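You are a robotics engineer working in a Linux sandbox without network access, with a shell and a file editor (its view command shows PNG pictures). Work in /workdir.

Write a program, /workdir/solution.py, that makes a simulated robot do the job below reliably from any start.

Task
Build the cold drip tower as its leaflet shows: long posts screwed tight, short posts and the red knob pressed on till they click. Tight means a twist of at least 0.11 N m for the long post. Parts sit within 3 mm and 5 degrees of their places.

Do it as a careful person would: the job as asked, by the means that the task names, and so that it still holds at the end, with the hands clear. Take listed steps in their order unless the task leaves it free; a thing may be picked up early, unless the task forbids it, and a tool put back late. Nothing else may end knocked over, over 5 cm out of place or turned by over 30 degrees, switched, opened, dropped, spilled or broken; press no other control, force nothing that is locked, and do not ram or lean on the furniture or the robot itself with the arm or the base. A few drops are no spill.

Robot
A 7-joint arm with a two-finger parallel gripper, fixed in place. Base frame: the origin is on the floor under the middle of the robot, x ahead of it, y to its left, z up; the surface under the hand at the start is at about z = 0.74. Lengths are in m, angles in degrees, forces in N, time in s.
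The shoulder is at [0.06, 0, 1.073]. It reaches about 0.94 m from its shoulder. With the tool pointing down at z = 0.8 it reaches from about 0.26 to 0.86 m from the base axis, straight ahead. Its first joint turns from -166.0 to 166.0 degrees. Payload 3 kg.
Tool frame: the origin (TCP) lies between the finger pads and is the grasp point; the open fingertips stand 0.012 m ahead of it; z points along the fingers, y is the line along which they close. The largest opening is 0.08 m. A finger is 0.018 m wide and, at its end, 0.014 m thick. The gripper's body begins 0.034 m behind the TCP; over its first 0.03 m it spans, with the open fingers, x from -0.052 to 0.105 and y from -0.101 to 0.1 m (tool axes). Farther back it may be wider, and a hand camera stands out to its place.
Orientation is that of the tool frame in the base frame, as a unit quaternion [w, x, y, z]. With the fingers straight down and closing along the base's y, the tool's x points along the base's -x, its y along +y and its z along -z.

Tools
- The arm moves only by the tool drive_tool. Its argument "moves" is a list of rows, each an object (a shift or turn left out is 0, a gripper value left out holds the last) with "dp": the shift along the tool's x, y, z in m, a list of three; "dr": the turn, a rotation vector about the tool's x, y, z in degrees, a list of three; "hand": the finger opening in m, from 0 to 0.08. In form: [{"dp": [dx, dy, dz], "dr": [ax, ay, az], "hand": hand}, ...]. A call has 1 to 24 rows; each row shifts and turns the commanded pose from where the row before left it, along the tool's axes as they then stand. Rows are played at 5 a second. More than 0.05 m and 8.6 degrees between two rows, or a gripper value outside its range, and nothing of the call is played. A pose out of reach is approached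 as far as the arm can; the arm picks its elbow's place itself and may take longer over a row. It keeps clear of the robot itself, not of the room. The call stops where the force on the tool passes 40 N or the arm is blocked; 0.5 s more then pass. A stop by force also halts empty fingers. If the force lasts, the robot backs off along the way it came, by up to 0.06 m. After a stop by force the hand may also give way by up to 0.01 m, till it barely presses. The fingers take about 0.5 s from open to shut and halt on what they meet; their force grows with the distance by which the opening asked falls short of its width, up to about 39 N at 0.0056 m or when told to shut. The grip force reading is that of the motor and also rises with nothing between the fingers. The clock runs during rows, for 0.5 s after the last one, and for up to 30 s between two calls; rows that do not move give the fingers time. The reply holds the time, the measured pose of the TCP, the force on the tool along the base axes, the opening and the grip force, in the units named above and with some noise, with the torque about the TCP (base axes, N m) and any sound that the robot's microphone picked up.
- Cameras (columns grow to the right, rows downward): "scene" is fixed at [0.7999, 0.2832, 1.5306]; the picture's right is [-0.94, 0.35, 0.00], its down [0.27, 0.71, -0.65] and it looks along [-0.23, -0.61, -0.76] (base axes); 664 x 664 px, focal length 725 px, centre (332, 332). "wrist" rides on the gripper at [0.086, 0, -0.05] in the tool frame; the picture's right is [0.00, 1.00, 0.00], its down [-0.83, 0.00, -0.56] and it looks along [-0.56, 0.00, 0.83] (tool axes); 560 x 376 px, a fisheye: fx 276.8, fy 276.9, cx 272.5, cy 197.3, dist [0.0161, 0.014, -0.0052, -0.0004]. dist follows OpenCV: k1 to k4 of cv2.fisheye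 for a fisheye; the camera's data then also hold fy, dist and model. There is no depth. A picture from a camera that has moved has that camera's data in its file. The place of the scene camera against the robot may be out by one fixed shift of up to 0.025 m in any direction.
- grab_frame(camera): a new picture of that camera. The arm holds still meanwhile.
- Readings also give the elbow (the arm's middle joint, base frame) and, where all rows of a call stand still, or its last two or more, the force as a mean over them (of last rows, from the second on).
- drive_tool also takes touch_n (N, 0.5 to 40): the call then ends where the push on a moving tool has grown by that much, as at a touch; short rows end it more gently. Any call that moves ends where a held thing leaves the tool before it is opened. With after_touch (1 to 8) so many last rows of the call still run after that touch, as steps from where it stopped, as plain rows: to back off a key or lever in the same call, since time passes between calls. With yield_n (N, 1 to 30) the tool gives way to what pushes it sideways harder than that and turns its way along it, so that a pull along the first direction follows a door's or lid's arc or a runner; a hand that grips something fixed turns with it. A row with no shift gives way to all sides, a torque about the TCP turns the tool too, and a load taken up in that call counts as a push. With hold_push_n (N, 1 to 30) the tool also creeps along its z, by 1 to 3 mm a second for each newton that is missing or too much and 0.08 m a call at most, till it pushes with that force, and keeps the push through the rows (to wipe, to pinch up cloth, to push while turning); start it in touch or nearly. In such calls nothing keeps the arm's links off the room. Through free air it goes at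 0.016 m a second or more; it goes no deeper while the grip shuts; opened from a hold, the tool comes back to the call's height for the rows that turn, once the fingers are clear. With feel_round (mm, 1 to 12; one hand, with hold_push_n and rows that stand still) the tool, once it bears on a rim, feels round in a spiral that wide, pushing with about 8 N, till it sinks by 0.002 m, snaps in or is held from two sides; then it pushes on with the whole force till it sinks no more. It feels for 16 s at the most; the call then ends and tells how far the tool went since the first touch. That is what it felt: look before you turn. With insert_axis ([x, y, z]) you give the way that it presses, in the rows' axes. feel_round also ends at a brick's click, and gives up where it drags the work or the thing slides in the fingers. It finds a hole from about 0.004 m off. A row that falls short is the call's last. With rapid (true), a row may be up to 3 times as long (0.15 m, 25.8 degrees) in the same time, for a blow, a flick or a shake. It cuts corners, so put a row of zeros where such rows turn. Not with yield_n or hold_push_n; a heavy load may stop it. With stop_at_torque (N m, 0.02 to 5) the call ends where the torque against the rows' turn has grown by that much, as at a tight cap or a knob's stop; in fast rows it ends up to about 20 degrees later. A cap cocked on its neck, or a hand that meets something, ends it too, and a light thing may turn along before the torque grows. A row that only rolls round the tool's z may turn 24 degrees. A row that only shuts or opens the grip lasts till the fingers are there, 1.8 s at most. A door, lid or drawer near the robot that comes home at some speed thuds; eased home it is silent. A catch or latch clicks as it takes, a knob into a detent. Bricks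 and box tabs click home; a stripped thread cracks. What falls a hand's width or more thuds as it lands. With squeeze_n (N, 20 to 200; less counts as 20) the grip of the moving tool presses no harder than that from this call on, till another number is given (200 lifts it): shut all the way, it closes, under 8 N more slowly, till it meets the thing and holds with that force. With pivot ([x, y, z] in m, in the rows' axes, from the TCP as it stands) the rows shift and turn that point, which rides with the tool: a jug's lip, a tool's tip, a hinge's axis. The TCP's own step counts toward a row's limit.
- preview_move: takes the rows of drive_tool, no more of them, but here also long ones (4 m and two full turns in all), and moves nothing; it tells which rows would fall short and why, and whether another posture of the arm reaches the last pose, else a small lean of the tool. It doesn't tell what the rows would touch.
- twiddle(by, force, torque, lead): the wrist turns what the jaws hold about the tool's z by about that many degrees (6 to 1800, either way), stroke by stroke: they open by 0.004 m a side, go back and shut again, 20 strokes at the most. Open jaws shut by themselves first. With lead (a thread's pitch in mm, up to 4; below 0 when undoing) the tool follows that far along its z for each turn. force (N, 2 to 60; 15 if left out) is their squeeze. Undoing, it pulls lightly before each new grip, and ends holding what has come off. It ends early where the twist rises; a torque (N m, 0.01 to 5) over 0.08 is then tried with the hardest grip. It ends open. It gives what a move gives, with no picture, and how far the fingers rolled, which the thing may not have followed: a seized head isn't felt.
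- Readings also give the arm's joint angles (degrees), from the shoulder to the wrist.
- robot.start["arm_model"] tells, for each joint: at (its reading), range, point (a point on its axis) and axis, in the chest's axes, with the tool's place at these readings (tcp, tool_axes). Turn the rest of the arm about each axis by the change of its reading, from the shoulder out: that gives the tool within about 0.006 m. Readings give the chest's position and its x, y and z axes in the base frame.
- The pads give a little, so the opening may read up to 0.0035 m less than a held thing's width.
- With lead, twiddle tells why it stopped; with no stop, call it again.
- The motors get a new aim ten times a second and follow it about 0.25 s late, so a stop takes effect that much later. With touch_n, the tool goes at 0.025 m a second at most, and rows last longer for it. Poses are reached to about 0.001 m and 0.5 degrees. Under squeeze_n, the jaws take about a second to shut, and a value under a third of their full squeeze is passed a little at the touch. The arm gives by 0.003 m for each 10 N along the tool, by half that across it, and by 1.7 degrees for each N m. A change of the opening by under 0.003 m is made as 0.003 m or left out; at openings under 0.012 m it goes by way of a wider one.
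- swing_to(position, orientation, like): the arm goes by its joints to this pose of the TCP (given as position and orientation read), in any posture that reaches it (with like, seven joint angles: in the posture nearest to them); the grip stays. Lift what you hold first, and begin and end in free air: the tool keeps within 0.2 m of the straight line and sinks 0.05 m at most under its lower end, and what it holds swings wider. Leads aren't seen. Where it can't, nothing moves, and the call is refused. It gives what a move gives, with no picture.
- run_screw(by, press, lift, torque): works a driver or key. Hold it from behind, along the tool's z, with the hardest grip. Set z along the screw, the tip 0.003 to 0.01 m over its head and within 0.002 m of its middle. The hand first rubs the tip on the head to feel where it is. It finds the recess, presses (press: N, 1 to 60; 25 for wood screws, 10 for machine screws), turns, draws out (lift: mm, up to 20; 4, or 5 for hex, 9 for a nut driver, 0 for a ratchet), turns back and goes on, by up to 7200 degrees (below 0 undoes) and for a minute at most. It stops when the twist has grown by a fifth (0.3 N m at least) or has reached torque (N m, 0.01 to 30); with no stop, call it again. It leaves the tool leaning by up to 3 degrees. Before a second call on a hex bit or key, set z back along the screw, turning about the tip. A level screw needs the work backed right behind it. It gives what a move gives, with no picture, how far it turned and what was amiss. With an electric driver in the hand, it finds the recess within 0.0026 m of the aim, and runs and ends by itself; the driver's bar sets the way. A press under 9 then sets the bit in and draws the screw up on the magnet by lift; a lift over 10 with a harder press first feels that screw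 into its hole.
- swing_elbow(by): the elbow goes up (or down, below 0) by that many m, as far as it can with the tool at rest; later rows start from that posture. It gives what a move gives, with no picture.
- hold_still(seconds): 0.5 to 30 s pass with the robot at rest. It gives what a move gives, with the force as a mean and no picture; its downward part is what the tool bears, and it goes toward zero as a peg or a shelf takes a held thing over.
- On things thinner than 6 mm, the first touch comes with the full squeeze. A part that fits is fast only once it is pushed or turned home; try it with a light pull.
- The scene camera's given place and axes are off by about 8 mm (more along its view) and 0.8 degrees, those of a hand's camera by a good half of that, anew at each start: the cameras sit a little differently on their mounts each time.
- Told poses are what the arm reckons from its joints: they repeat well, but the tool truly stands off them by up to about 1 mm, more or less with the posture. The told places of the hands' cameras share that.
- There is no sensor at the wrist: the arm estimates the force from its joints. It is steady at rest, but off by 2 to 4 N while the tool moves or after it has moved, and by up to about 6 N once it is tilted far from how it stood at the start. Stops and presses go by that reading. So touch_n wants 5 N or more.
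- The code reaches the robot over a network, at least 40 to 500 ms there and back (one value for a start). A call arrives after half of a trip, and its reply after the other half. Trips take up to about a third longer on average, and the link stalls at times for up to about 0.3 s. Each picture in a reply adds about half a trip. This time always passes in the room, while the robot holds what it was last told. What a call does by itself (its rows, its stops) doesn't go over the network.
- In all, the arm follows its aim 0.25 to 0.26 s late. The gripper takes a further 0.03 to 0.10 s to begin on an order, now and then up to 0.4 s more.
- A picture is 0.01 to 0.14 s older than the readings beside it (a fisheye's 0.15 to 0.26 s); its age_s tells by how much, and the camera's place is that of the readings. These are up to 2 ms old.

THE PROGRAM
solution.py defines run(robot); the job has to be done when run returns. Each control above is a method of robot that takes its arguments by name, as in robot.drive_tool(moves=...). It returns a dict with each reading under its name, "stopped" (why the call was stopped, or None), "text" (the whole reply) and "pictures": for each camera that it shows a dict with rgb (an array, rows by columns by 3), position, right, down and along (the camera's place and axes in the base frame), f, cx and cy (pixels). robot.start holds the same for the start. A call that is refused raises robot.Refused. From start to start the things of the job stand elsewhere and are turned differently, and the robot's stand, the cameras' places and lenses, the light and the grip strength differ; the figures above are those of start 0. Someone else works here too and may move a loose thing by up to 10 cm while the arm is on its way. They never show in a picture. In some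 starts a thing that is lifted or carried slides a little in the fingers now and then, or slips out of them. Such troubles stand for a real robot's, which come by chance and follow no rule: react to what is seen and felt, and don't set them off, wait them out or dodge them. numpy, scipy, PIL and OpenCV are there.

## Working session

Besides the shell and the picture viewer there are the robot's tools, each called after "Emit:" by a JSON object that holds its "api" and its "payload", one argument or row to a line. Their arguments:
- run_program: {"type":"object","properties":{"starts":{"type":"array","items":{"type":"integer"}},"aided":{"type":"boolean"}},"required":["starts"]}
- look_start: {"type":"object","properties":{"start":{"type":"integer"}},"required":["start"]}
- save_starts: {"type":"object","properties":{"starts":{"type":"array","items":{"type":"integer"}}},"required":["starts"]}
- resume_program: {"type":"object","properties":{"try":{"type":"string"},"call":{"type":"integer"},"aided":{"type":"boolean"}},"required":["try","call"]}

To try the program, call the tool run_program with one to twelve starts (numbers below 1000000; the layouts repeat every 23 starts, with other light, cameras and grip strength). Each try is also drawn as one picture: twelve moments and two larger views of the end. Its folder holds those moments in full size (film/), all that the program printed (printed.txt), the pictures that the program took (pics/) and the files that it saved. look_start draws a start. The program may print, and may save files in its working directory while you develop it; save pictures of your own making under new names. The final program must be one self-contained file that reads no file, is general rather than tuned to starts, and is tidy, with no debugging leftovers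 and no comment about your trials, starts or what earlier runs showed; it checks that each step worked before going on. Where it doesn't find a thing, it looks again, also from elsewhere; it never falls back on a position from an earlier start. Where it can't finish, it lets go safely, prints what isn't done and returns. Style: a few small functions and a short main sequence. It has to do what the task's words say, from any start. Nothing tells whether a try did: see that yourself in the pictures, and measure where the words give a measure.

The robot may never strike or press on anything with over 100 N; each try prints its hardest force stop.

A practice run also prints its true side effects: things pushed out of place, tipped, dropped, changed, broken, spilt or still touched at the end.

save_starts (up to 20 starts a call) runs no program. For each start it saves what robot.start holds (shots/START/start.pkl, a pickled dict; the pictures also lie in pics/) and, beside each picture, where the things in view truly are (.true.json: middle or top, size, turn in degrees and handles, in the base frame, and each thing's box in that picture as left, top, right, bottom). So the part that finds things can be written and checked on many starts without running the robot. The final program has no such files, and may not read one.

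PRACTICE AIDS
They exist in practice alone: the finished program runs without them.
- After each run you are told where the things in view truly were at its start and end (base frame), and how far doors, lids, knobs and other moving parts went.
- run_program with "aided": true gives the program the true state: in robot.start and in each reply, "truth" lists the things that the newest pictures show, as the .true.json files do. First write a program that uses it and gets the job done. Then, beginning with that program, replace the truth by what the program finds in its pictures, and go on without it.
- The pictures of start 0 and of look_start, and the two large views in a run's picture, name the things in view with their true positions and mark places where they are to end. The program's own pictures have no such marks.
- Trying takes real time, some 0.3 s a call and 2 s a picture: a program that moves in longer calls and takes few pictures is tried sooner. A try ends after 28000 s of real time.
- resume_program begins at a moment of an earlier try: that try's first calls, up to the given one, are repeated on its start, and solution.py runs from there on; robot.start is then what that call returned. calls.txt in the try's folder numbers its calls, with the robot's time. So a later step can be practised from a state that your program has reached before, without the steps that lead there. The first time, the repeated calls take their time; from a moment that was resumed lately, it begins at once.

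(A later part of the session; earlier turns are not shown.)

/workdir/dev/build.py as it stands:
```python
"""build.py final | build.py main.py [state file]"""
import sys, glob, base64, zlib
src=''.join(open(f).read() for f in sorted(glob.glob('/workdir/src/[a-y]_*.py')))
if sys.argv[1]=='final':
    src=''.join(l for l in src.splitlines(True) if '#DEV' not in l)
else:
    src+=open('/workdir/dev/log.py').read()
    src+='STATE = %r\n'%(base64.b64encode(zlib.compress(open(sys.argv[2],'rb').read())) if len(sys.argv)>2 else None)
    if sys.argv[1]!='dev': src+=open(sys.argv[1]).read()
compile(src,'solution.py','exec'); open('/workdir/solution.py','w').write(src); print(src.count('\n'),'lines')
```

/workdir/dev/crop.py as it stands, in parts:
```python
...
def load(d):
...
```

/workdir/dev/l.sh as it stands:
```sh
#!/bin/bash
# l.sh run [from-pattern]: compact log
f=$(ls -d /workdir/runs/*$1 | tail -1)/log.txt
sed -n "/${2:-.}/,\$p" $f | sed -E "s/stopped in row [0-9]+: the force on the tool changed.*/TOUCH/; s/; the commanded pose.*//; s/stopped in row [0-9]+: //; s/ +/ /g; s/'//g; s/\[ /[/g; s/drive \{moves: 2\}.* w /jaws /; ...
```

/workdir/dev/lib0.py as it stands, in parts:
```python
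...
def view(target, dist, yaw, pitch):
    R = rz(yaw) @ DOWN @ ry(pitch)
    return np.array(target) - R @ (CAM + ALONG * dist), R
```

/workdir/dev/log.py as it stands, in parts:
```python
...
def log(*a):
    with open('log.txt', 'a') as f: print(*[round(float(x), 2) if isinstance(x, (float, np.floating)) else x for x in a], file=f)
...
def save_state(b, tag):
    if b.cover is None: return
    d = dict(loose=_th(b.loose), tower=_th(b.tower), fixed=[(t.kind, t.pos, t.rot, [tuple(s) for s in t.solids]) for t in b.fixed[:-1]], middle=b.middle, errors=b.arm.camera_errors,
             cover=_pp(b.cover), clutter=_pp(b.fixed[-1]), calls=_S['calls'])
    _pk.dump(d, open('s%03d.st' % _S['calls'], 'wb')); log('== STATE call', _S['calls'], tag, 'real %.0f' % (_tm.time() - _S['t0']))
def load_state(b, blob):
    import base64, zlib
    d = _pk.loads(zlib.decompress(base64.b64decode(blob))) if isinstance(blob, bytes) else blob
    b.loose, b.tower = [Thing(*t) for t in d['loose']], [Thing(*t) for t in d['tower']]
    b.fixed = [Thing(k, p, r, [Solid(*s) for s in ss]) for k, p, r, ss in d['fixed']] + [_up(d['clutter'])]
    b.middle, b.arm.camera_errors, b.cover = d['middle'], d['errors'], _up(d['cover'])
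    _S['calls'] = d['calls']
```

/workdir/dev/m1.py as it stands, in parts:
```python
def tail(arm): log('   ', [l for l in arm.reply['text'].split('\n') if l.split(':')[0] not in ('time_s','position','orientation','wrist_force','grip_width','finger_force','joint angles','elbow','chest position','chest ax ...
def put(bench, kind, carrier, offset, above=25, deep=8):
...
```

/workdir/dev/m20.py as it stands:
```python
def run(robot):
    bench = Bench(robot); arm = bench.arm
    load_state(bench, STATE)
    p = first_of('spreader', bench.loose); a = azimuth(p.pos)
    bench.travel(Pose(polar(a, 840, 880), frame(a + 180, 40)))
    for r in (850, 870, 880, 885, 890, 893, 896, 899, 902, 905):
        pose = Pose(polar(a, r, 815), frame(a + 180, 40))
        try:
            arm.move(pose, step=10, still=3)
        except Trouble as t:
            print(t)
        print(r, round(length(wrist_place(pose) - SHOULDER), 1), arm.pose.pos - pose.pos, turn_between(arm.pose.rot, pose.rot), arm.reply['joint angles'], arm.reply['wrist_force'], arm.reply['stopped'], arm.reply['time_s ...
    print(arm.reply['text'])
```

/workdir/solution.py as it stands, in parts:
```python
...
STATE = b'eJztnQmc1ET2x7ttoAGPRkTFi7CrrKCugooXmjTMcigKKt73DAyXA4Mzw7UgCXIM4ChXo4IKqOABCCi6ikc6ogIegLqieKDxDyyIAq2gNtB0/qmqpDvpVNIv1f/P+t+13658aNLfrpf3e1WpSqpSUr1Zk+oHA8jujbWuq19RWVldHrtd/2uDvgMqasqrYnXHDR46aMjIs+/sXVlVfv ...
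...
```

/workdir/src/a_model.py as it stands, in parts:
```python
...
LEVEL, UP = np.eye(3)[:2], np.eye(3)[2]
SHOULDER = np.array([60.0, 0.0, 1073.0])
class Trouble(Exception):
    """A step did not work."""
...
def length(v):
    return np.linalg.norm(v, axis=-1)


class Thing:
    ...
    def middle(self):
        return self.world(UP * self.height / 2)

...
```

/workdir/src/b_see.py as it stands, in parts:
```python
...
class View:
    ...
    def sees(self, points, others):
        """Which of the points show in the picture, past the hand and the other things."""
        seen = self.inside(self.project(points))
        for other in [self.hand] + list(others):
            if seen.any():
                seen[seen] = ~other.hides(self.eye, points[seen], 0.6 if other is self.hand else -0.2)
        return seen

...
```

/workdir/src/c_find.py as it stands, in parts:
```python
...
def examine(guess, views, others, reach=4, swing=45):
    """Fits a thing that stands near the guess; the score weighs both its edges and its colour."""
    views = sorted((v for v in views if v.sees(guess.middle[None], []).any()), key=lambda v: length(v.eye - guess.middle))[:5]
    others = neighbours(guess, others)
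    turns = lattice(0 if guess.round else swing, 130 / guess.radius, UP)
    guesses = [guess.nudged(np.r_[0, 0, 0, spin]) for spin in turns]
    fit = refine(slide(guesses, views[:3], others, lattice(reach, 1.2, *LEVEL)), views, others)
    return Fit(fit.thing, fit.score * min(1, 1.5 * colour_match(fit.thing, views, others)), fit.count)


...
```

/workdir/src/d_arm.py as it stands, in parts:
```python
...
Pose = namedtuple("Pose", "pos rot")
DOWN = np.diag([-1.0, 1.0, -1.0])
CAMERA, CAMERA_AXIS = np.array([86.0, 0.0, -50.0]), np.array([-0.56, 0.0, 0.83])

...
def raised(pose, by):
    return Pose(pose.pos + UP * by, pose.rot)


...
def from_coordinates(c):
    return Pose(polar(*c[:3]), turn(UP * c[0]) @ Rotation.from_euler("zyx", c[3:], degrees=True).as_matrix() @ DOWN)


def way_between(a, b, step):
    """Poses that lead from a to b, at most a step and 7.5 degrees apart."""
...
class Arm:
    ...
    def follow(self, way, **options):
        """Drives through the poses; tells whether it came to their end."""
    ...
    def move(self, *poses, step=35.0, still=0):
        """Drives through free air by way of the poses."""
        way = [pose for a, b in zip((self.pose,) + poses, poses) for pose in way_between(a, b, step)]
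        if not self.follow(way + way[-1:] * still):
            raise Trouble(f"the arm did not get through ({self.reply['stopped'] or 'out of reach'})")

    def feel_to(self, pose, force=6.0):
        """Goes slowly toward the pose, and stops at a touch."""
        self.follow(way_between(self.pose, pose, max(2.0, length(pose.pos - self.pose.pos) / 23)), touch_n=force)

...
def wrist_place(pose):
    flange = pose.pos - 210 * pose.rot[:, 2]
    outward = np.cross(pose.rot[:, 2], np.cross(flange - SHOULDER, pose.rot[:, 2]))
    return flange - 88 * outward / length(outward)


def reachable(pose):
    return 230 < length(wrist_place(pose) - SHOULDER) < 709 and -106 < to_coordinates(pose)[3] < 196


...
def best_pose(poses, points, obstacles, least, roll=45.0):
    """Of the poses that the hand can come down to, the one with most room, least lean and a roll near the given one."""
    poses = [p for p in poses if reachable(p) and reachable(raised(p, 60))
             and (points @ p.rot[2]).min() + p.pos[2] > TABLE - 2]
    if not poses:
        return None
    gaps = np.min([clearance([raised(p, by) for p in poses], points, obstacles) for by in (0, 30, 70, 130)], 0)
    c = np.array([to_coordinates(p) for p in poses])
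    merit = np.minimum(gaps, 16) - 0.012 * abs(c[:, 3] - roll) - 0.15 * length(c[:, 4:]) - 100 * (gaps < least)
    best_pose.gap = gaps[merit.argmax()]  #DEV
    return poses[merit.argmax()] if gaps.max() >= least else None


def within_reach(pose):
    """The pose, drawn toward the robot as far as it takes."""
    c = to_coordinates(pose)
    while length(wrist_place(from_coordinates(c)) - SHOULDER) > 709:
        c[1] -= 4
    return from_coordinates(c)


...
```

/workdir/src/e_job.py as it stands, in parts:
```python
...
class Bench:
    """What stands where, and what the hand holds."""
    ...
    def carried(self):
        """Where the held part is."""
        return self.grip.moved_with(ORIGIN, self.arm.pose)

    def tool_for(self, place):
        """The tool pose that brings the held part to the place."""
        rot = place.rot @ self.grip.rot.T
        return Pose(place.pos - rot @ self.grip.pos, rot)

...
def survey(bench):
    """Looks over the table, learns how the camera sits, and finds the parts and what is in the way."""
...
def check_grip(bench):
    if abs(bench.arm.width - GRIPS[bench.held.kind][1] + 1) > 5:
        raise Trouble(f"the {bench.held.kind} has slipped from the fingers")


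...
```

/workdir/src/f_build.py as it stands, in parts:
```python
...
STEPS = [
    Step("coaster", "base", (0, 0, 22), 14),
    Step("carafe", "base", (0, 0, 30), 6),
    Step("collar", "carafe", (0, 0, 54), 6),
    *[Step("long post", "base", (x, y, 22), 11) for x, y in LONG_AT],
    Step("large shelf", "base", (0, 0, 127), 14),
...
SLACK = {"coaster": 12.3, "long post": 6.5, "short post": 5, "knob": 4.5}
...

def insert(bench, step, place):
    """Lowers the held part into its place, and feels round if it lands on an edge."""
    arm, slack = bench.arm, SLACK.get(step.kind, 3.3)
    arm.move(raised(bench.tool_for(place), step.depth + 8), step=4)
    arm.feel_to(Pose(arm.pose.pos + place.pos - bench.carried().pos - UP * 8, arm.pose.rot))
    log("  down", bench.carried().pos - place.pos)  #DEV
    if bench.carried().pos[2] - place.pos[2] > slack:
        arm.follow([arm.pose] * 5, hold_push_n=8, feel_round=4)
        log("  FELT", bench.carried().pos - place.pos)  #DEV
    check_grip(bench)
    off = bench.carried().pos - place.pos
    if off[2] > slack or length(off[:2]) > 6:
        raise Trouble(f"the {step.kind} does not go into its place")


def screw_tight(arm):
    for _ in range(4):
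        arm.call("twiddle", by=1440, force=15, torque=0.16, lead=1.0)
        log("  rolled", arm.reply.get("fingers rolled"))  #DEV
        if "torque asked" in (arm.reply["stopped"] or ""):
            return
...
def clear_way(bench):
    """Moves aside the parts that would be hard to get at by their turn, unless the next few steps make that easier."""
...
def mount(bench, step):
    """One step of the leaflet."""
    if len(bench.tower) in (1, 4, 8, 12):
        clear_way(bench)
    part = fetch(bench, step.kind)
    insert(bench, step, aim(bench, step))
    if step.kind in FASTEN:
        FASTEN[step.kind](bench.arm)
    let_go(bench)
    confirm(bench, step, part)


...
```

```bash
cd /workdir && ls shots | tr '\n' ' '; ls shots/7 shots/7/pics; python - <<'EOF'
import json,glob,numpy as np
rows=[]
for d in sorted(glob.glob('shots/*'),key=lambda d:(int(d.split('/')[1])%23,int(d.split('/')[1]))):
    T={}
    for f in glob.glob(d+'/pics/*.true.json'):
        j=json.load(open(f)); j=j if isinstance(j,list) else j.get('things',j)
        for t in j:
            if 'centre' in t: T[(t['name'],round(t['centre'][0],2))]=t
    r=sorted([(round(1000*np.hypot(t['centre'][0]-.06,t['centre'][1])),t['name']) for t in T.values()])
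    b=[x for x in r if 'base' in x[1]]
    print(d[6:],b[0][0],r[-3:],r[0])
EOF
```

```text
0 1 10 11 12 13 14 15 16 17 18 19 2 20 21 22 23 24 25 3 4 46 47 5 6 7 8 9 shots/7:
pics
start.pkl

shots/7/pics:
000_scene.json
000_scene.png
000_scene.true.json
000_wrist.json
000_wrist.png
000_wrist.true.json
0 719 [(797, 'glass carafe'), (823, 'filter disc'), (828, 'small shelf')] (493, 'valve rod')
23 719 [(797, 'glass carafe'), (823, 'filter disc'), (828, 'small shelf')] (493, 'valve rod')
46 719 [(797, 'glass carafe'), (823, 'filter disc'), (828, 'small shelf')] (493, 'valve rod')
1 580 [(820, 'spreader dish'), (824, 'long post'), (891, 'blue water glass')] (351, 'glass carafe')
24 580 [(820, 'spreader dish'), (824, 'long post'), (891, 'blue water glass')] (351, 'glass carafe')
47 580 [(820, 'spreader dish'), (824, 'long post'), (891, 'blue water glass')] (351, 'glass carafe')
2 716 [(833, 'small shelf'), (852, 'spreader dish'), (886, 'amber grounds glass')] (536, 'filter disc')
25 716 [(833, 'small shelf'), (852, 'spreader dish'), (886, 'amber grounds glass')] (536, 'filter disc')
3 643 [(768, 'small shelf'), (781, 'filter disc'), (805, 'long post')] (468, 'glass carafe')
4 671 [(736, 'long post'), (775, 'long post'), (811, 'spreader dish')] (445, 'glass carafe')
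5 627 [(816, 'long post'), (844, 'small shelf'), (860, 'cork coaster')] (458, 'water glass lid')
6 628 [(817, 'long post'), (828, 'long post'), (865, 'spreader dish')] (420, 'cork coaster')
7 601 [(782, 'small shelf'), (804, 'water glass lid'), (882, 'spreader dish')] (476, 'filter disc')
8 669 [(807, 'long post'), (839, 'cork coaster'), (882, 'long post')] (423, 'water glass lid')
9 675 [(756, 'spreader dish'), (797, 'long post'), (829, 'water glass lid')] (353, 'carafe collar')
10 590 [(791, 'small shelf'), (837, 'spreader dish'), (840, 'water glass lid')] (442, 'glass carafe')
11 605 [(784, 'long post'), (846, 'cork coaster'), (861, 'water glass lid')] (381, 'glass carafe')
12 670 [(778, 'small shelf'), (815, 'blue water glass'), (875, 'spreader dish')] (484, 'cork coaster')
13 607 [(802, 'long post'), (839, 'long post'), (875, 'spreader dish')] (352, 'water glass lid')
14 599 [(756, 'long post'), (817, 'long post'), (819, 'carafe collar')] (394, 'glass carafe')
15 653 [(810, 'small shelf'), (833, 'long post'), (863, 'long post')] (445, 'water glass lid')
16 591 [(774, 'small shelf'), (804, 'spreader dish'), (807, 'long post')] (333, 'water glass lid')
17 639 [(826, 'long post'), (839, 'carafe collar'), (870, 'filter disc')] (412, 'water glass lid')
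18 613 [(773, 'water glass lid'), (849, 'long post'), (892, 'long post')] (364, 'cork coaster')
19 554 [(810, 'spreader dish'), (812, 'long post'), (840, 'long post')] (352, 'water glass lid')
20 646 [(825, 'blue water glass'), (876, 'water glass lid'), (891, 'amber grounds glass')] (461, 'cork coaster')
21 560 [(812, 'long post'), (815, 'water glass lid'), (855, 'long post')] (394, 'cork coaster')
22 613 [(741, 'spreader dish'), (757, 'long post'), (814, 'water glass lid')] (456, 'glass carafe')
```

```bash
cd /workdir && python - <<'EOF'
import pickle,glob
print({tuple(pickle.load(open(f,'rb'))['chest position']) for f in glob.glob('shots/*/start.pkl')})
import re
def sub(f,a,b):
    s=open(f).read(); assert s.count(a)==1,(f,a,s.count(a)); open(f,'w').write(s.replace(a,b))
open('dev/ed.py','w').write('''def sub(f,a,b):
    import glob
    f=glob.glob('/workdir/src/'+f+'_*.py')[0]; s=open(f).read(); assert s.count(a)==1,(f,a,s.count(a)); open(f,'w').write(s.replace(a,b))
def redo(f,name,new):
    """replace a top-level def"""
    import glob,re
    f=glob.glob('/workdir/src/'+f+'_*.py')[0]; s=open(f).read()
    m=re.search(r'^(def|class) '+name+r'\\b.*?(?=\\n\\n\\n|\\n?\\Z)',s,re.S|re.M); assert m,name
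    open(f,'w').write(s[:m.start()]+new.strip('\\n')+s[m.end():] if new else s[:m.start()-3]+s[m.end():])
''')
import sys; sys.path.insert(0,'dev')
from ed import *
sub('c',"views = sorted((v for v in views if v.sees(guess.middle[None], []).any()), key=lambda v: length(v.eye - guess.middle))[:5]",
"views = [view for view in views if view.sees(guess.middle[None], []).any()] or views\n    views = sorted(views, key=lambda view: length(view.eye - guess.middle))[:5]")
sub('d',"CAMERA, CAMERA_AXIS =","STRETCH = 715.5\nCAMERA, CAMERA_AXIS =")
sub('d','''def reachable(pose):
    return 230 < length(wrist_place(pose) - SHOULDER) < 709 and''','''def stretch(pose):
    return length(wrist_place(pose) - SHOULDER)


def reachable(pose):
    return 230 < stretch(pose) < STRETCH and''')
sub('d',"while length(wrist_place(from_coordinates(c)) - SHOULDER) > 709:","while stretch(from_coordinates(c)) > STRETCH:")
sub('d',"    best_pose.gap =","    merit -= [max(0, stretch(p) - STRETCH + 8) for p in poses]\n    best_pose.gap =")
sub('d','''        if not self.follow(way + way[-1:] * still):
            raise Trouble(f"the arm did not get through ({self.reply['stopped'] or 'out of reach'})")
''','''        came = self.follow(way + way[-1:] * still)
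        if not came and not self.reply["stopped"] and length(self.pose.pos - way[-1].pos) < 30:
            came = self.follow(way_between(self.pose, way[-1], 10))
        if not came:
            raise Trouble(f"the arm did not get through ({self.reply['stopped'] or 'out of reach'})")
''')
redo('f','insert','''
def insert(bench, step, place):
    """Lowers the held part into its place; if it stops short, pushes a little harder and then feels round."""
    def seated():
        log("  down", bench.carried().pos - place.pos)  #DEV
        return bench.carried().pos[2] - place.pos[2] < SLACK.get(step.kind, 3.3)

    arm = bench.arm
    arm.move(raised(bench.tool_for(place), step.depth + 8), step=4)
    for force in (6, 8):
        arm.feel_to(Pose(arm.pose.pos + place.pos - bench.carried().pos - UP * 8, arm.pose.rot), force)
        check_grip(bench)
        if seated():
            return
    log("  FELT")  #DEV
    arm.follow([arm.pose] * 5, hold_push_n=8, feel_round=3)
    check_grip(bench)
    if not seated():
        raise Trouble(f"the {step.kind} does not go into its place")
''')
sub('f','''    if len(bench.tower) in (1, 4, 8, 12):
        clear_way(bench)
    part = fetch''','    part = fetch')
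redo('f','persist','''
def attempt(bench, action, *arguments):
    """Does the action and tells whether it worked; after a mishap it frees the hand again."""
    try:
        action(bench, *arguments)
        return True
    except Trouble as trouble:
        log("  TROUBLE", trouble)  #DEV
        print(f"A mishap: {trouble}.")
    if action is not recover and not any(attempt(bench, recover) for _ in range(3)):
        raise Trouble("the hand does not come free")
    return False
''')
redo('f','run','''
def run(robot):
    bench, left = Bench(robot), list(STEPS)
    try:
        if STATE: globals()["survey"] = lambda b: (load_state(b, STATE), [left.pop(0) for _ in b.tower[1:]])  #DEV
        survey(bench)
        while left:
            save_state(bench, left[0].kind)  #DEV
            if len(bench.tower) in (1, 4, 8, 12) and not attempt(bench, clear_way):
                attempt(bench, clear_way)
            if not any(attempt(bench, mount, left[0]) for _ in range(6)):
                raise Trouble(f"the {left[0].kind} could not be put in")
            left.pop(0)
        print("The tower is built.")
    except Trouble as trouble:
        print(f"Stopped, as {trouble}. Not done: {', '.join(step.kind for step in left)}.")
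    save_state(bench, "end")  #DEV
''')
EOF
python dev/build.py dev
```

```text
{(0.0002, 0.0001, 1.0729), (-0.0, 0.0, 1.073), (0.0001, 0.0002, 1.0729), (-0.0001, -0.0, 1.0729), (-0.0, -0.0001, 1.073), (-0.0001, 0.0001, 1.0728), (-0.0, 0.0002, 1.0731), (-0.0001, -0.0001, 1.073), (0.0, -0.0, 1.0729), (0.0002, 0.0, 1.0729), (-0.0001, -0.0001, 1.0729), (0.0001, -0.0, 1.073), (-0.0002, 0.0001, 1.073), (-0.0001, -0.0002, 1.073), (0.0001, -0.0001, 1.0731), (-0.0002, -0.0, 1.0731), (-0.0, 0.0, 1.0732), (0.0001, 0.0001, 1.0728), (0.0001, 0.0, 1.0729), (-0.0001, 0.0, 1.0731), (0.0001, -0.0001, 1.073), (-0.0001, 0.0001, 1.073), (0.0002, 0.0001, 1.073), (0.0002, -0.0002, 1.073)}
1374 lines
```

Emit:
{"api": "run_program", "payload": {
  "starts": [1,2,3,5,7,12,18,20]
}}

```text
start 1: the program ran to its end; ended at 1100 s after 437 calls; force stops 0; side effects: dt top is still touched; picture: runs/017_start1/film.png
truly, at the start (base frame, m): drip tower base middle [0.612, 0.177, 0.758], turned 82.0 degrees; cork coaster middle [0.574, 0.514, 0.744], turned -96.0 degrees; glass carafe middle [0.404, 0.071, 0.77], turned 121.0 degrees; carafe collar middle [0.637, 0.35, 0.748], turned 136.0 degrees; large shelf middle [0.667, -0.052, 0.75], turned -87.0 degrees; amber grounds glass middle [0.475, 0.171, 0.768], turned 178.0 degrees; filter disc middle [0.561, 0.362, 0.761], turned -109.0 degrees; spreader dish middle [0.754, 0.436, 0.747], turned -25.0 degrees; small shelf middle [0.734, 0.331, 0.745], turned -90.0 degrees; blue water glass middle [0.772, 0.535, 0.768], turned 87.0 degrees; valve rod middle [0.654, -0.163, 0.781], turned -90.0 degrees; water glass lid middle [0.855, -0.083, 0.747], turned 110.0 degrees; long post middle [0.774, 0.115, 0.799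], turned 107.0 degrees; long post middle [0.785, 0.061, 0.799], turned 110.0 degrees; long post middle [0.769, -0.015, 0.799], turned 91.0 degrees; long post middle [0.87, -0.151, 0.799], turned 93.0 degrees
truly, at the end (base frame, m): drip tower base middle [0.612, 0.177, 0.758], turned 82.0 degrees; cork coaster middle [0.612, 0.178, 0.766], turned -119.0 degrees; glass carafe middle [0.611, 0.177, 0.8], turned 158.0 degrees; carafe collar middle [0.611, 0.176, 0.831], turned 174.0 degrees; large shelf middle [0.611, 0.177, 0.878], turned -8.0 degrees; amber grounds glass middle [0.612, 0.177, 0.885], turned -114.0 degrees; spreader dish middle [0.612, 0.177, 0.915], turned -142.0 degrees; small shelf middle [0.606, 0.178, 1.171], turned 83.0 degrees; blue water glass middle [0.772, 0.535, 0.768], turned 87.0 degrees; valve rod middle [0.654, -0.163, 0.781], turned -90.0 degrees; water glass lid middle [0.855, -0.083, 0.747], turned 110.0 degrees; long post middle [0.554, 0.133, 0.822], turned 113.0 degrees; long post middle [0.568, 0.234, 0.822], turned -148.0 degrees; long post middle [0.669, 0.221, 0.822], turned 114.0 degrees; long post middle [0.655, 0.12, 0.822], turned -15.0 degrees; short post middle [0.639, 0.14, 0.916], turned 104.0 degrees
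A mishap: the long post has slipped from the fingers.
A mishap: the arm did not get through (stopped in row 18: the held thing left the tool; the commanded pose is now the measured one).
A mishap: the tower is not where it was.
A mishap: the arm did not get through (stopped in row 8: the held thing left the tool; the commanded pose is now the measured one).
A mishap: the tower is not where it was.
A mishap: the tower is not where it was.
A mishap: the hand cannot bring the small shelf to its place.
A mishap: the hand cannot bring the small shelf to its place.
A mishap: the hand cannot bring the small shelf to its place.
Stopped, as the hand does not come free. Not done: small shelf, blue glass, rod, lid, knob.

start 2: the program did not end by itself; ended at 40 s after 20 calls; force stops 0; side effects: none; picture: runs/017_start2/film.png
truly, at the start (base frame, m): drip tower base middle [0.741, 0.22, 0.758], turned -155.0 degrees; cork coaster middle [0.571, 0.263, 0.744], turned 116.0 degrees; glass carafe middle [0.582, 0.577, 0.77], turned 124.0 degrees; carafe collar middle [0.582, 0.345, 0.748], turned -83.0 degrees; large shelf middle [0.68, 0.02, 0.75], turned -95.0 degrees; amber grounds glass middle [0.699, 0.614, 0.768], turned -17.0 degrees; filter disc middle [0.447, 0.371, 0.761], turned 0.0 degrees; spreader dish middle [0.74, 0.514, 0.747], turned -152.0 degrees; small shelf middle [0.798, 0.386, 0.745], turned -92.0 degrees; blue water glass middle [0.686, 0.402, 0.768], turned 146.0 degrees; valve rod middle [0.629, -0.103, 0.781], turned -70.0 degrees; water glass lid middle [0.61, -0.22, 0.747], turned -42.0 degrees; long post middle [0.811, 0.071, 0.799], turned 117.0 degrees; long post middle [0.778, -0.037, 0.799], turned 85.0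 degrees; long post middle [0.857, -0.026, 0.799], turned 86.0 degrees; long post middle [0.784, 0.007, 0.799], turned 73.0 degrees
truly, at the end (base frame, m): drip tower base middle [0.741, 0.22, 0.758], turned -155.0 degrees; cork coaster middle [0.571, 0.263, 0.744], turned 116.0 degrees; glass carafe middle [0.582, 0.577, 0.77], turned 124.0 degrees; carafe collar middle [0.582, 0.345, 0.748], turned -83.0 degrees; large shelf middle [0.68, 0.02, 0.75], turned -95.0 degrees; amber grounds glass middle [0.699, 0.614, 0.768], turned -17.0 degrees; filter disc middle [0.447, 0.371, 0.761], turned 0.0 degrees; spreader dish middle [0.74, 0.514, 0.747], turned -152.0 degrees; small shelf middle [0.798, 0.386, 0.745], turned -92.0 degrees; blue water glass middle [0.686, 0.402, 0.768], turned 146.0 degrees; valve rod middle [0.629, -0.103, 0.781], turned -70.0 degrees; water glass lid middle [0.61, -0.22, 0.747], turned -42.0 degrees; long post middle [0.811, 0.071, 0.799], turned 117.0 degrees; long post middle [0.778, -0.037, 0.799], turned 85.0 degrees; long post middle [0.857, -0.026, 0.799], turned 86.0 degrees; long post middle [0.784, 0.007, 0.799], turned 73.0 degrees

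start 3: the program crashed; ended at 1241 s after 434 calls; force stops 1, the hardest at 44 N; side effects: none; picture: runs/017_start3/film.png
truly, at the start (base frame, m): drip tower base middle [0.674, 0.191, 0.758], turned 14.0 degrees; cork coaster middle [0.622, 0.364, 0.744], turned -102.0 degrees; glass carafe middle [0.503, 0.151, 0.77], turned -118.0 degrees; carafe collar middle [0.417, 0.349, 0.748], turned 90.0 degrees; large shelf middle [0.652, -0.009, 0.75], turned 7.0 degrees; amber grounds glass middle [0.627, 0.499, 0.768], turned 21.0 degrees; filter disc middle [0.58, 0.583, 0.761], turned 136.0 degrees; spreader dish middle [0.522, 0.29, 0.747], turned -166.0 degrees; small shelf middle [0.734, 0.368, 0.745], turned -95.0 degrees; blue water glass middle [0.535, 0.383, 0.768], turned 24.0 degrees; valve rod middle [0.569, -0.123, 0.781], turned -100.0 degrees; water glass lid middle [0.751, -0.131, 0.747], turned -96.0 degrees; long post middle [0.799, 0.056, 0.799], turned 77.0 degrees; long post middle [0.799, 0.014, 0.799], turned 109.0 degrees; long post middle [0.864, 0.039, 0.799], turned 126.0 degrees; long post middle [0.782, -0.052, 0.799], turned 70.0 degrees
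truly, at the end (base frame, m): drip tower base middle [0.674, 0.191, 0.758], turned 14.0 degrees; cork coaster middle [0.675, 0.191, 0.766], turned -163.0 degrees; glass carafe middle [0.675, 0.191, 0.8], turned -75.0 degrees; carafe collar middle [0.675, 0.191, 0.831], turned 135.0 degrees; large shelf middle [0.511, 0.142, 0.759], turned 27.0 degrees; amber grounds glass middle [0.51, 0.142, 0.769], turned -92.0 degrees; spreader dish middle [0.511, 0.143, 0.798], turned 81.0 degrees; small shelf middle [0.734, 0.368, 0.745], turned -95.0 degrees; blue water glass middle [0.535, 0.383, 0.768], turned 24.0 degrees; valve rod middle [0.569, -0.123, 0.781], turned -100.0 degrees; water glass lid middle [0.751, -0.131, 0.747], turned -96.0 degrees; long post middle [0.637, 0.129, 0.822], turned 111.0 degrees; long post middle [0.612, 0.228, 0.822], turned 112.0 degrees; long post middle [0.736, 0.155, 0.822], turned -14.0 degrees; long post middle [0.711, 0.254, 0.822], turned 107.0 degrees; short post middle [0.5, 0.099, 0.8], turned 103.0 degrees
rm did not get through (stopped in row 4: the held thing left the tool; the commanded pose is now the measured one).
A mishap: the short post does not go into its place.
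A mishap: the arm did not get through (stopped in row 2: the force on the tool passed its limit at 44 N (the readings are from after the stop); the commanded pose is now the measured one).
A mishap: the hand cannot bring the short post to its place.
A mishap: the hand cannot bring the short post to its place.
Traceback (most recent call last):
  File "solution.py", line 1333, in run
    if not any(attempt(bench, mount, left[0]) for _ in range(6)):
           ~~~^^^^^^^^^^^^^^^^^^^^^^^^^^^^^^^^^^^^^^^^^^^^^^^^^^
  File "solution.py", line 1333, in <genexpr>
    if not any(attempt(bench, mount, left[0]) for _ in range(6)):
               ~~~~~~~^^^^^^^^^^^^^^^^^^^^^^^
  File "solution.py", line 1319, in attempt
    if action is not recover and not any(attempt(bench, recover) for _ in range(3)):
                                     ~~~^^^^^^^^^^^^^^^^^^^^^^^^^^^^^^^^^^^^^^^^^^^
  File "solution.py", line 1319, in <genexpr>
    if action is not recover and not any(attempt(bench, recover) for _ in range(3)):
                                         ~~~~~~~^^^^^^^^^^^^^^^^
  File "solution.py", line 1314, in attempt
    action(bench, *arguments)
    ~~~~~~^^^^^^^^^^^^^^^^^^^
  File "solution.py", line 1267, in recover
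    find_tower(bench)
    ~~~~~~~~~~^^^^^^^
  File "solution.py", line 1163, in find_tower
    fit = max((examine(guess, views, bench.others(base), 9) for guess in [base] + overhead.candidates("base")[:3]),
                                                                                  ~~~~~~~~~~~~~~~~~~~^^^^^^^^
  File "solution.py", line 527, in candidates
    score *= sum(cv2.filter2D(flow[..., i], -1, ring * k / r ** 2 / ring.sum())
             ~~~^^^^^^^^^^^^^^^^^^^^^^^^^^^^^^^^^^^^^^^^^^^^^^^^^^^^^^^^^^^^^^^
  File "solution.py", line 527, in <genexpr>
    score *= sum(cv2.filter2D(flow[..., i], -1, ring * k / r ** 2 / ring.sum())
                              ~~~~^^^^^^^^
TypeError: 'float' object is not subscriptable

start 5: the program ran to its end; ended at 1484 s after 567 calls; force stops 4, the hardest at 71 N; side effects: none; picture: runs/017_start5/film.png
truly, at the start (base frame, m): drip tower base middle [0.65, 0.213, 0.758], turned -79.0 degrees; cork coaster middle [0.661, 0.615, 0.744], turned 160.0 degrees; glass carafe middle [0.681, 0.489, 0.77], turned -125.0 degrees; carafe collar middle [0.493, 0.412, 0.748], turned -5.0 degrees; large shelf middle [0.715, 0.023, 0.75], turned -85.0 degrees; amber grounds glass middle [0.526, 0.611, 0.768], turned 101.0 degrees; filter disc middle [0.794, 0.236, 0.761], turned -39.0 degrees; spreader dish middle [0.45, 0.322, 0.747], turned -42.0 degrees; small shelf middle [0.789, 0.425, 0.745], turned -167.0 degrees; blue water glass middle [0.594, 0.366, 0.768], turned -5.0 degrees; valve rod middle [0.737, -0.141, 0.781], turned -102.0 degrees; water glass lid middle [0.491, 0.154, 0.747], turned 102.0 degrees; long post middle [0.864, 0.066, 0.799], turned 84.0 degrees; long post middle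 [0.82, 0.123, 0.799], turned 58.0 degrees; long post middle [0.875, -0.029, 0.799], turned 86.0 degrees; long post middle [0.843, -0.075, 0.799], turned 83.0 degrees
truly, at the end (base frame, m): drip tower base middle [0.65, 0.213, 0.758], turned -79.0 degrees; cork coaster middle [0.65, 0.214, 0.766], turned 38.0 degrees; glass carafe middle [0.649, 0.213, 0.8], turned -129.0 degrees; large shelf middle [0.65, 0.213, 0.878], turned 11.0 degrees; amber grounds glass middle [0.65, 0.212, 0.885], turned 65.0 degrees; spreader dish middle [0.65, 0.213, 0.915], turned -61.0 degrees; small shelf middle [0.65, 0.214, 0.946], turned -169.0 degrees; blue water glass middle [0.644, 0.437, 0.77], turned 102.0 degrees; valve rod middle [0.737, -0.141, 0.781], turned -102.0 degrees; water glass lid middle [0.491, 0.154, 0.747], turned 102.0 degrees; long post middle [0.71, 0.173, 0.822], turned -13.0 degrees; long post middle [0.59, 0.253, 0.822], turned 116.0 degrees; long post middle [0.61, 0.153, 0.822], turned 28.0 degrees; long post middle [0.69, 0.273, 0.822], turned 117.0 degrees; short post middle [0.688, 0.187, 0.916], turned -59.0 degrees; short post middle [0.624, 0.174, 0.916], turned 74.0 degrees
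A mishap: the coaster did not come between the fingers.
A mishap: the arm did not get through (stopped in row 4: the held thing left the tool; the commanded pose is now the measured one).
A mishap: the arm did not get through (stopped in row 4: the held thing left the tool; the commanded pose is now the measured one).
A mishap: the tower is not where it was.
A mishap: the tower is not where it was.
A mishap: the arm did not get through (stopped in row 21: the force on the tool passed its limit at 40 N (the readings are from after the stop); the commanded pose is now the measured one).
A mishap: the arm did not get through (stopped in row 13: the force on the tool passed its limit at 71 N (the readings are from after the stop); the commanded pose is now the measured one).
A mishap: the hand cannot bring the blue glass to its place.
A mishap: the arm did not get through (stopped in row 1: the held thing left the tool; the commanded pose is now the measured one).
A mishap: the blue glass is not to be seen.
A mishap: the arm did not get through (stopped in row 15: the force on the tool passed its limit at 41 N (the readings are from after the stop); the commanded pose is now the measured one).
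A mishap: the arm did not get through (stopped in row 6: the force on the tool passed its limit at 46 N (the readings are from after the stop); the commanded pose is now the measured one).
Stopped, as the blue glass could not be put in. Not done: blue glass, rod, lid, knob.

start 7: the program ran to its end; ended at 1057 s after 390 calls; force stops 1, the hardest at 45 N; side effects: none; picture: runs/017_start7/film.png
truly, at the start (base frame, m): drip tower base middle [0.636, 0.171, 0.758], turned -77.0 degrees; cork coaster middle [0.476, 0.433, 0.744], turned -91.0 degrees; glass carafe middle [0.77, 0.26, 0.77], turned -20.0 degrees; carafe collar middle [0.395, 0.483, 0.748], turned -139.0 degrees; large shelf middle [0.632, -0.033, 0.75], turned -95.0 degrees; amber grounds glass middle [0.628, 0.322, 0.768], turned -114.0 degrees; filter disc middle [0.456, 0.265, 0.761], turned -18.0 degrees; spreader dish middle [0.774, 0.518, 0.747], turned 84.0 degrees; small shelf middle [0.74, 0.387, 0.745], turned 65.0 degrees; blue water glass middle [0.563, 0.433, 0.768], turned -22.0 degrees; valve rod middle [0.599, -0.151, 0.781], turned -110.0 degrees; water glass lid middle [0.85, -0.148, 0.747], turned 156.0 degrees; long post middle [0.767, 0.108, 0.799], turned 67.0 degrees; long post middle [0.839, 0.033, 0.799], turned 92.0 degrees; long post middle [0.806, -0.045, 0.799], turned 121.0 degrees; long post middle [0.724, -0.187, 0.799], turned 78.0 degrees
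truly, at the end (base frame, m): drip tower base middle [0.636, 0.171, 0.758], turned -77.0 degrees; cork coaster middle [0.637, 0.171, 0.766], turned -127.0 degrees; glass carafe middle [0.636, 0.17, 0.8], turned 8.0 degrees; large shelf middle [0.635, 0.171, 0.878], turned -77.0 degrees; amber grounds glass middle [0.636, 0.171, 0.885], turned 3.0 degrees; spreader dish middle [0.635, 0.171, 0.915], turned -8.0 degrees; small shelf middle [0.383, 0.517, 0.745], turned 90.0 degrees; blue water glass middle [0.378, 0.353, 0.768], turned -22.0 degrees; valve rod middle [0.599, -0.151, 0.781], turned -110.0 degrees; water glass lid middle [0.85, -0.148, 0.747], turned 156.0 degrees; long post middle [0.697, 0.133, 0.822], turned 111.0 degrees; long post middle [0.598, 0.109, 0.822], turned 137.0 degrees; long post middle [0.575, 0.209, 0.822], turned 125.0 degrees; short post middle [0.611, 0.132, 0.916], turned 86.0 degrees; short post middle [0.675, 0.147, 0.916], turned -172.0 degrees; short post middle [0.595, 0.196, 0.916], turned -160.0 degrees
A mishap: the small shelf does not go into its place.
A mishap: the arm did not get through (stopped in row 6: the force on the tool passed its limit at 45 N (the readings are from after the stop); the commanded pose is now the measured one).
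A mishap: the hand cannot get at the small shelf.
A mishap: the hand cannot get at the small shelf.
A mishap: the hand cannot get at the small shelf.
A mishap: the hand cannot get at the small shelf.
Stopped, as the small shelf could not be put in. Not done: small shelf, blue glass, rod, lid, knob.

start 12: the program ran to its end; ended at 1475 s after 581 calls; force stops 2, the hardest at 51 N; side effects: none; picture: runs/017_start12/film.png
truly, at the start (base frame, m): drip tower base middle [0.68, 0.253, 0.758], turned 4.0 degrees; cork coaster middle [0.508, 0.184, 0.744], turned 56.0 degrees; glass carafe middle [0.556, 0.507, 0.77], turned 132.0 degrees; carafe collar middle [0.441, 0.307, 0.748], turned -117.0 degrees; large shelf middle [0.648, 0.049, 0.75], turned 95.0 degrees; amber grounds glass middle [0.569, 0.402, 0.768], turned -74.0 degrees; filter disc middle [0.433, 0.496, 0.761], turned -78.0 degrees; spreader dish middle [0.687, 0.611, 0.747], turned -43.0 degrees; small shelf middle [0.724, 0.405, 0.745], turned -80.0 degrees; blue water glass middle [0.699, 0.506, 0.768], turned 79.0 degrees; valve rod middle [0.615, -0.098, 0.781], turned -101.0 degrees; water glass lid middle [0.671, -0.234, 0.747], turned -165.0 degrees; long post middle [0.76, 0.127, 0.799], turned 115.0 degrees; long post middle [0.803, 0.055, 0.799], turned 106.0 degrees; long post middle [0.835, -0.049, 0.799], turned 93.0 degrees; long post middle [0.7, -0.114, 0.799], turned 61.0 degrees
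truly, at the end (base frame, m): drip tower base middle [0.683, 0.249, 0.758], turned 0.0 degrees; cork coaster middle [0.684, 0.249, 0.766], turned 71.0 degrees; glass carafe middle [0.683, 0.249, 0.8], turned 118.0 degrees; carafe collar middle [0.683, 0.249, 0.831], turned -131.0 degrees; large shelf middle [0.684, 0.249, 0.878], turned 91.0 degrees; amber grounds glass middle [0.683, 0.249, 0.885], turned -88.0 degrees; spreader dish middle [0.683, 0.25, 0.915], turned -146.0 degrees; small shelf middle [0.684, 0.25, 0.946], turned 0.0 degrees; blue water glass middle [0.413, 0.663, 0.771], turned 10.0 degrees; valve rod middle [0.615, -0.098, 0.781], turned -101.0 degrees; water glass lid middle [0.671, -0.234, 0.747], turned -165.0 degrees; long post middle [0.735, 0.199, 0.822], turned 123.0 degrees; long post middle [0.633, 0.198, 0.822], turned 113.0 degrees; long post middle [0.734, 0.301, 0.822], turned 125.0 degrees; long post middle [0.632, 0.3, 0.822], turned 94.0 degrees; short post middle [0.716, 0.283, 0.916], turned 84.0 degrees
A mishap: the arm did not get through (stopped in row 17: the held thing left the tool; the commanded pose is now the measured one).
A mishap: the arm did not get through (stopped in row 4: the held thing left the tool; the commanded pose is now the measured one).
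A mishap: the tower is not where it was.
A mishap: the arm did not get through (stopped in row 13: the held thing left the tool; the commanded pose is now the measured one).
A mishap: the arm did not get through (stopped in row 4: the held thing left the tool; the commanded pose is now the measured one).
A mishap: the tower is not where it was.
A mishap: the tower is not where it was.
A mishap: the tower is not where it was.
A mishap: the arm did not get through (stopped in row 17: the force on the tool passed its limit at 49 N (the readings are from after the stop); the commanded pose is now the measured one).
A mishap: the arm did not get through (stopped in row 6: the force on the tool passed its limit at 51 N (the readings are from after the stop); the commanded pose is now the measured one).
A mishap: the blue glass is not to be seen.
Stopped, as the hand does not come free. Not done: blue glass, rod, lid, knob.

start 18: the program ran to its end; ended at 568 s after 185 calls; force stops 0; side effects: none; picture: runs/017_start18/film.png
truly, at the start (base frame, m): drip tower base middle [0.67, -0.064, 0.758], turned -166.0 degrees; cork coaster middle [0.422, -0.037, 0.744], turned 122.0 degrees; glass carafe middle [0.421, 0.181, 0.77], turned 136.0 degrees; carafe collar middle [0.53, 0.092, 0.748], turned -91.0 degrees; large shelf middle [0.646, -0.257, 0.75], turned -60.0 degrees; amber grounds glass middle [0.568, 0.2, 0.768], turned -71.0 degrees; filter disc middle [0.615, 0.31, 0.761], turned 80.0 degrees; spreader dish middle [0.535, 0.348, 0.747], turned 54.0 degrees; small shelf middle [0.72, 0.312, 0.745], turned 170.0 degrees; blue water glass middle [0.758, 0.125, 0.768], turned 124.0 degrees; valve rod middle [0.659, -0.385, 0.781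], turned -103.0 degrees; water glass lid middle [0.629, -0.523, 0.747], turned -2.0 degrees; long post middle [0.793, -0.235, 0.799], turned 97.0 degrees; long post middle [0.826, -0.298, 0.799], turned 66.0 degrees; long post middle [0.83, -0.358, 0.799], turned 103.0 degrees; long post middle [0.89, -0.327, 0.799], turned 98.0 degrees
truly, at the end (base frame, m): drip tower base middle [0.669, -0.064, 0.758], turned -166.0 degrees; cork coaster middle [0.669, -0.063, 0.766], turned 152.0 degrees; glass carafe middle [0.669, -0.064, 0.8], turned 106.0 degrees; carafe collar middle [0.669, -0.064, 0.831], turned -107.0 degrees; large shelf middle [0.646, -0.257, 0.75], turned -60.0 degrees; amber grounds glass middle [0.568, 0.2, 0.768], turned -71.0 degrees; filter disc middle [0.615, 0.31, 0.761], turned 80.0 degrees; spreader dish middle [0.535, 0.348, 0.747], turned 54.0 degrees; small shelf middle [0.72, 0.312, 0.745], turned 170.0 degrees; blue water glass middle [0.758, 0.125, 0.768], turned 124.0 degrees; valve rod middle [0.659, -0.385, 0.781], turned -103.0 degrees; water glass lid middle [0.629, -0.523, 0.747], turned -2.0 degrees; long post middle [0.706, -0.002, 0.822], turned 150.0 degrees; long post middle [0.632, -0.126, 0.822], turned -51.0 degrees; long post middle [0.607, -0.027, 0.822], turned 34.0 degrees; long post middle [0.89, -0.327, 0.799], turned 98.0 degrees
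A mishap: the hand cannot get at the long post.
A mishap: the hand cannot get at the long post.
A mishap: the hand cannot get at the long post.
A mishap: the hand cannot get at the long post.
A mishap: the hand cannot get at the long post.
A mishap: the hand cannot get at the long post.
A mishap: the hand cannot get at the long post.
A mishap: the hand cannot get at the long post.
A mishap: the arm did not get through (stopped in row 5: the arm was blocked; the commanded pose is now the measured one).
A mishap: the arm did not get through (stopped in row 2: the arm was blocked (forearm on something outside); the commanded pose is now the measured one).
A mishap: the arm did not get through (stopped in row 2: the arm was blocked; the commanded pose is now the measured one).
Stopped, as the hand does not come free. Not done: long post, large shelf, amber glass, filter, spreader, short post, short post, short post, short post, small shelf, blue glass, rod, lid, knob.

start 20: the program ran to its end; ended at 1234 s after 508 calls; force stops 0; side effects: none; picture: runs/017_start20/film.png
truly, at the start (base frame, m): drip tower base middle [0.669, 0.215, 0.758], turned -94.0 degrees; cork coaster middle [0.452, 0.242, 0.744], turned -31.0 degrees; glass carafe middle [0.604, 0.383, 0.77], turned 9.0 degrees; carafe collar middle [0.532, 0.532, 0.748], turned -12.0 degrees; large shelf middle [0.641, 0.043, 0.75], turned -12.0 degrees; amber grounds glass middle [0.735, 0.581, 0.768], turned -103.0 degrees; filter disc middle [0.716, 0.489, 0.761], turned 164.0 degrees; spreader dish middle [0.45, 0.634, 0.747], turned -143.0 degrees; small shelf middle [0.744, 0.4, 0.745], turned -78.0 degrees; blue water glass middle [0.634, 0.593, 0.768], turned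 -114.0 degrees; valve rod middle [0.688, -0.127, 0.781], turned -77.0 degrees; water glass lid middle [0.934, -0.053, 0.747], turned -118.0 degrees; long post middle [0.753, 0.106, 0.799], turned 97.0 degrees; long post middle [0.824, 0.036, 0.799], turned 53.0 degrees; long post middle [0.81, -0.054, 0.799], turned 89.0 degrees; long post middle [0.753, -0.14, 0.799], turned 86.0 degrees
truly, at the end (base frame, m): drip tower base middle [0.668, 0.215, 0.758], turned -94.0 degrees; cork coaster middle [0.669, 0.215, 0.766], turned -47.0 degrees; glass carafe middle [0.667, 0.214, 0.8], turned -10.0 degrees; large shelf middle [0.669, 0.215, 0.878], turned -4.0 degrees; amber grounds glass middle [0.668, 0.215, 0.885], turned 103.0 degrees; filter disc middle [0.716, 0.489, 0.761], turned 164.0 degrees; spreader dish middle [0.45, 0.634, 0.747], turned -143.0 degrees; small shelf middle [0.744, 0.4, 0.745], turned -78.0 degrees; blue water glass middle [0.634, 0.593, 0.768], turned -114.0 degrees; valve rod middle [0.688, -0.127, 0.781], turned -77.0 degrees; long post middle [0.723, 0.262, 0.822], turned 99.0 degrees; long post middle [0.716, 0.16, 0.822], turned 69.0 degrees; long post middle [0.614, 0.167, 0.822], turned 119.0 degrees; long post middle [0.621, 0.269, 0.822], turned 114.0 degrees; short post middle [0.494, 0.111, 0.779], turned 58.0 degrees; short post middle [0.537, 0.018, 0.779], turned 98.0 degrees
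A mishap: the coaster did not come between the fingers.
A mishap: the filter does not stay where it was seen.
A mishap: the filter does not stay where it was seen.
A mishap: the filter does not stay where it was seen.
A mishap: the filter does not stay where it was seen.
A mishap: the filter does not stay where it was seen.
A mishap: the filter does not stay where it was seen.
Stopped, as the filter could not be put in. Not done: filter, spreader, short post, short post, short post, short post, small shelf, blue glass, rod, lid, knob.
```

```bash
cd /workdir; echo "-- 2"; dev/l.sh 017_start2; tail -3 runs/017_start2/calls.txt; cat runs/017_start2/printed.txt; ls -la --time-style=full-iso runs/017_start2 | head; echo "-- 1"; dev/l.sh 017_start1 "STATE.*small shelf" | head -c 3500; grep -h "STATE.*end" runs/017*/log.txt
```

```text
-- 2
 view 0| view 1| view 2| view 3| view 4| view 5| view 6| view 7| view 8| found [(collar, 0.46), (spreader, 0.45), (amber glass, 0.44), (carafe, 0.12)]| 
18 35.8 s grab_frame
19 40.2 s drive_tool
20 40.3 s grab_frame
total 4080
drwxr-xr-x  4 agent agent    4096 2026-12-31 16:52:44.714475882 +0000 .
drwxr-xr-x 38 agent agent    4096 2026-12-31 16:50:30.514470222 +0000 ..
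-rw-r--r--  1 agent agent     407 1970-01-01 00:00:00.000000000 +0000 calls.txt
drwxr-xr-x  2 agent agent    4096 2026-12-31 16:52:44.702475882 +0000 film
-rw-r--r--  1 agent agent 1089910 1970-01-01 00:00:00.000000000 +0000 film.png
-rw-r--r--  1 agent agent    5501 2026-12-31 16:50:53.330471184 +0000 full.txt
-rw-r--r--  1 agent agent     264 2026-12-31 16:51:56.170473835 +0000 log.txt
drwxr-xr-x  2 agent agent    4096 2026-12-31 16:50:54.032459193 +0000 pics
-rw-r--r--  1 agent agent       0 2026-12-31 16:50:29.148232784 +0000 printed.txt
-- 1
== STATE call 342 small shelf real 872| take small shelf [27.4 724. 756.4 64. 9.1 -17.9] 19.48| #346 jaws 47.0 | view 83| seen 0.66 [-0.6 -1.3 0 ]| #349 {touch_n: 7} [702.2 331.9 756.6] F [-1.3, 0.0, 0.9] w 47.0 | view 84| at [0.2 -0.5 0.2] 0.67 [0. 0. 0.]| #351 jaws 23.7 | spot room 62.77| bring [44.1 438. 756.8 133.8 -14.1 -14. ] 52.53| view 85| grip 0.76 0.76 [3.1 -1.1 1.1]| #358 {touch_n: 6.0} [373.1 304.2 757.2] F [-1.0, -1.0, -0.3] w 23.7 TOUCH| down [0.2 0.5 0.4]| #359 jaws 36.8 | view 86| set 0.8 [0.8 0.5 0. ]| take small shelf [44.2 483.2 754.5 46.1 0. 0 ] 34.74| #364 jaws 46.7 | view 87| seen 0.8 [-0.1 0 0. ]| #367 {touch_n: 7} [406. 337.2 754.2] F [-0.2, -1.0, 0.1] w 46.7 | view 88| at [-0.2 0.3 -0.3] 0.74 [0.1 -0.2 0 ]| #369 jaws 23.7 | bring [16.1 605.3 950.5 61.7 -0.1 0. ] 17.32| view 89| grip 0.67 0.67 [-1.3 0.5 0 ]| tower 0.0 [0. 0.] 0.0| TROUBLE the tower is not where it was| spot room 62.77| bring [44.2 482.1 754.4 47. -0.1 -0.4] 35.47| #376 drive {moves: 24} [571.2 240.7 1005. ] F [1.0, -0.7, -0.9] w 0.0 the held thing left the tool| TROUBLE the arm did not get through (the held thing left the tool| #377 jaws 37.1 | #380 jaws 79.7 | view 90| view 91| AGAIN small shelf [(0.65, array([430.1, 281.5, 740. ]), 0)]|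 take small shelf [40.7 449.6 754.5 27.5 0. 0 ] 37.69| #387 jaws 46.7 | view 92| seen 0.7 [0.6 0.2 0 ]| #390 {touch_n: 7} [401. 293.7 754.6] F [0.2, -2.5, 0.6] w 46.7 | view 93| at [-0.4 0.1 0.1] 0.59 [0.2 -0.2 0 ]| #392 jaws 23.7 | bring [19. 553.9 950.8 58.7 -0.1 0.1] 17.6| view 94| grip 0.6 0.6 [-1. 0.1 0.2]| tower 0.0 [0. 0.] 0.0| TROUBLE the tower is not where it was| spot room 61.31| bring [44.2 436.1 754.8 -44.8 -0.1 -0.1] 35.82| view 95| grip 0.69 0.69 [0.4 0.9 0.1]| #403 {touch_n: 6.0} [372.5 303.3 754.6] F [0.7, -1.4, -0.5] w 23.7 TOUCH| down [-0.6 0.2 -0.5]| #404 jaws 36.5 | view 96| set 0.77 [-1.1 0. 0 ]| view 97| view 98| view 99| TOWER AGAIN 0.35 [-1.1 4.7 -6.9]| take small shelf [38.4 438.5 754.5 51.7 0. 0 ] 26.49| #422 jaws 46.7 | view 100| seen 0.77 [0.3 -0.1 0. ]| #425 {touch_n: 7} [404.4 272.7 754.9] F [0.7, 0.0, 0.2] w 46.7 | view 101| at [0.3 0.7 0.4] 0.65 [-0.2 0.1 0 ]| #427 jaws 23.7 | bring [16.9 603.7 922.7 65.7 -0.3 -0.1] 6.08| view 102| SLID [-1. -1.7 -0.7]| grip 0.1 0.48 [-3.8 0.1 -13.9]| tower 0.0 [0. 0.] 0.0| TROUBLE the tower is not where it was| spot room 61.31| TROUBLE the hand cannot bring the small shelf to its place| spot room 61.31| TROUBLE the hand cannot bring the small shelf to its place| spot room 61.31| TROUBLE the hand cannot bring the small shelf to its place
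== STATE call 437 end real 1015| 
== STATE call 437 end real 1015
== STATE call 581 end real 1321
== STATE call 185 end real 527
== STATE call 508 end real 965
== STATE call 567 end real 1268
== STATE call 390 end real 1008
```

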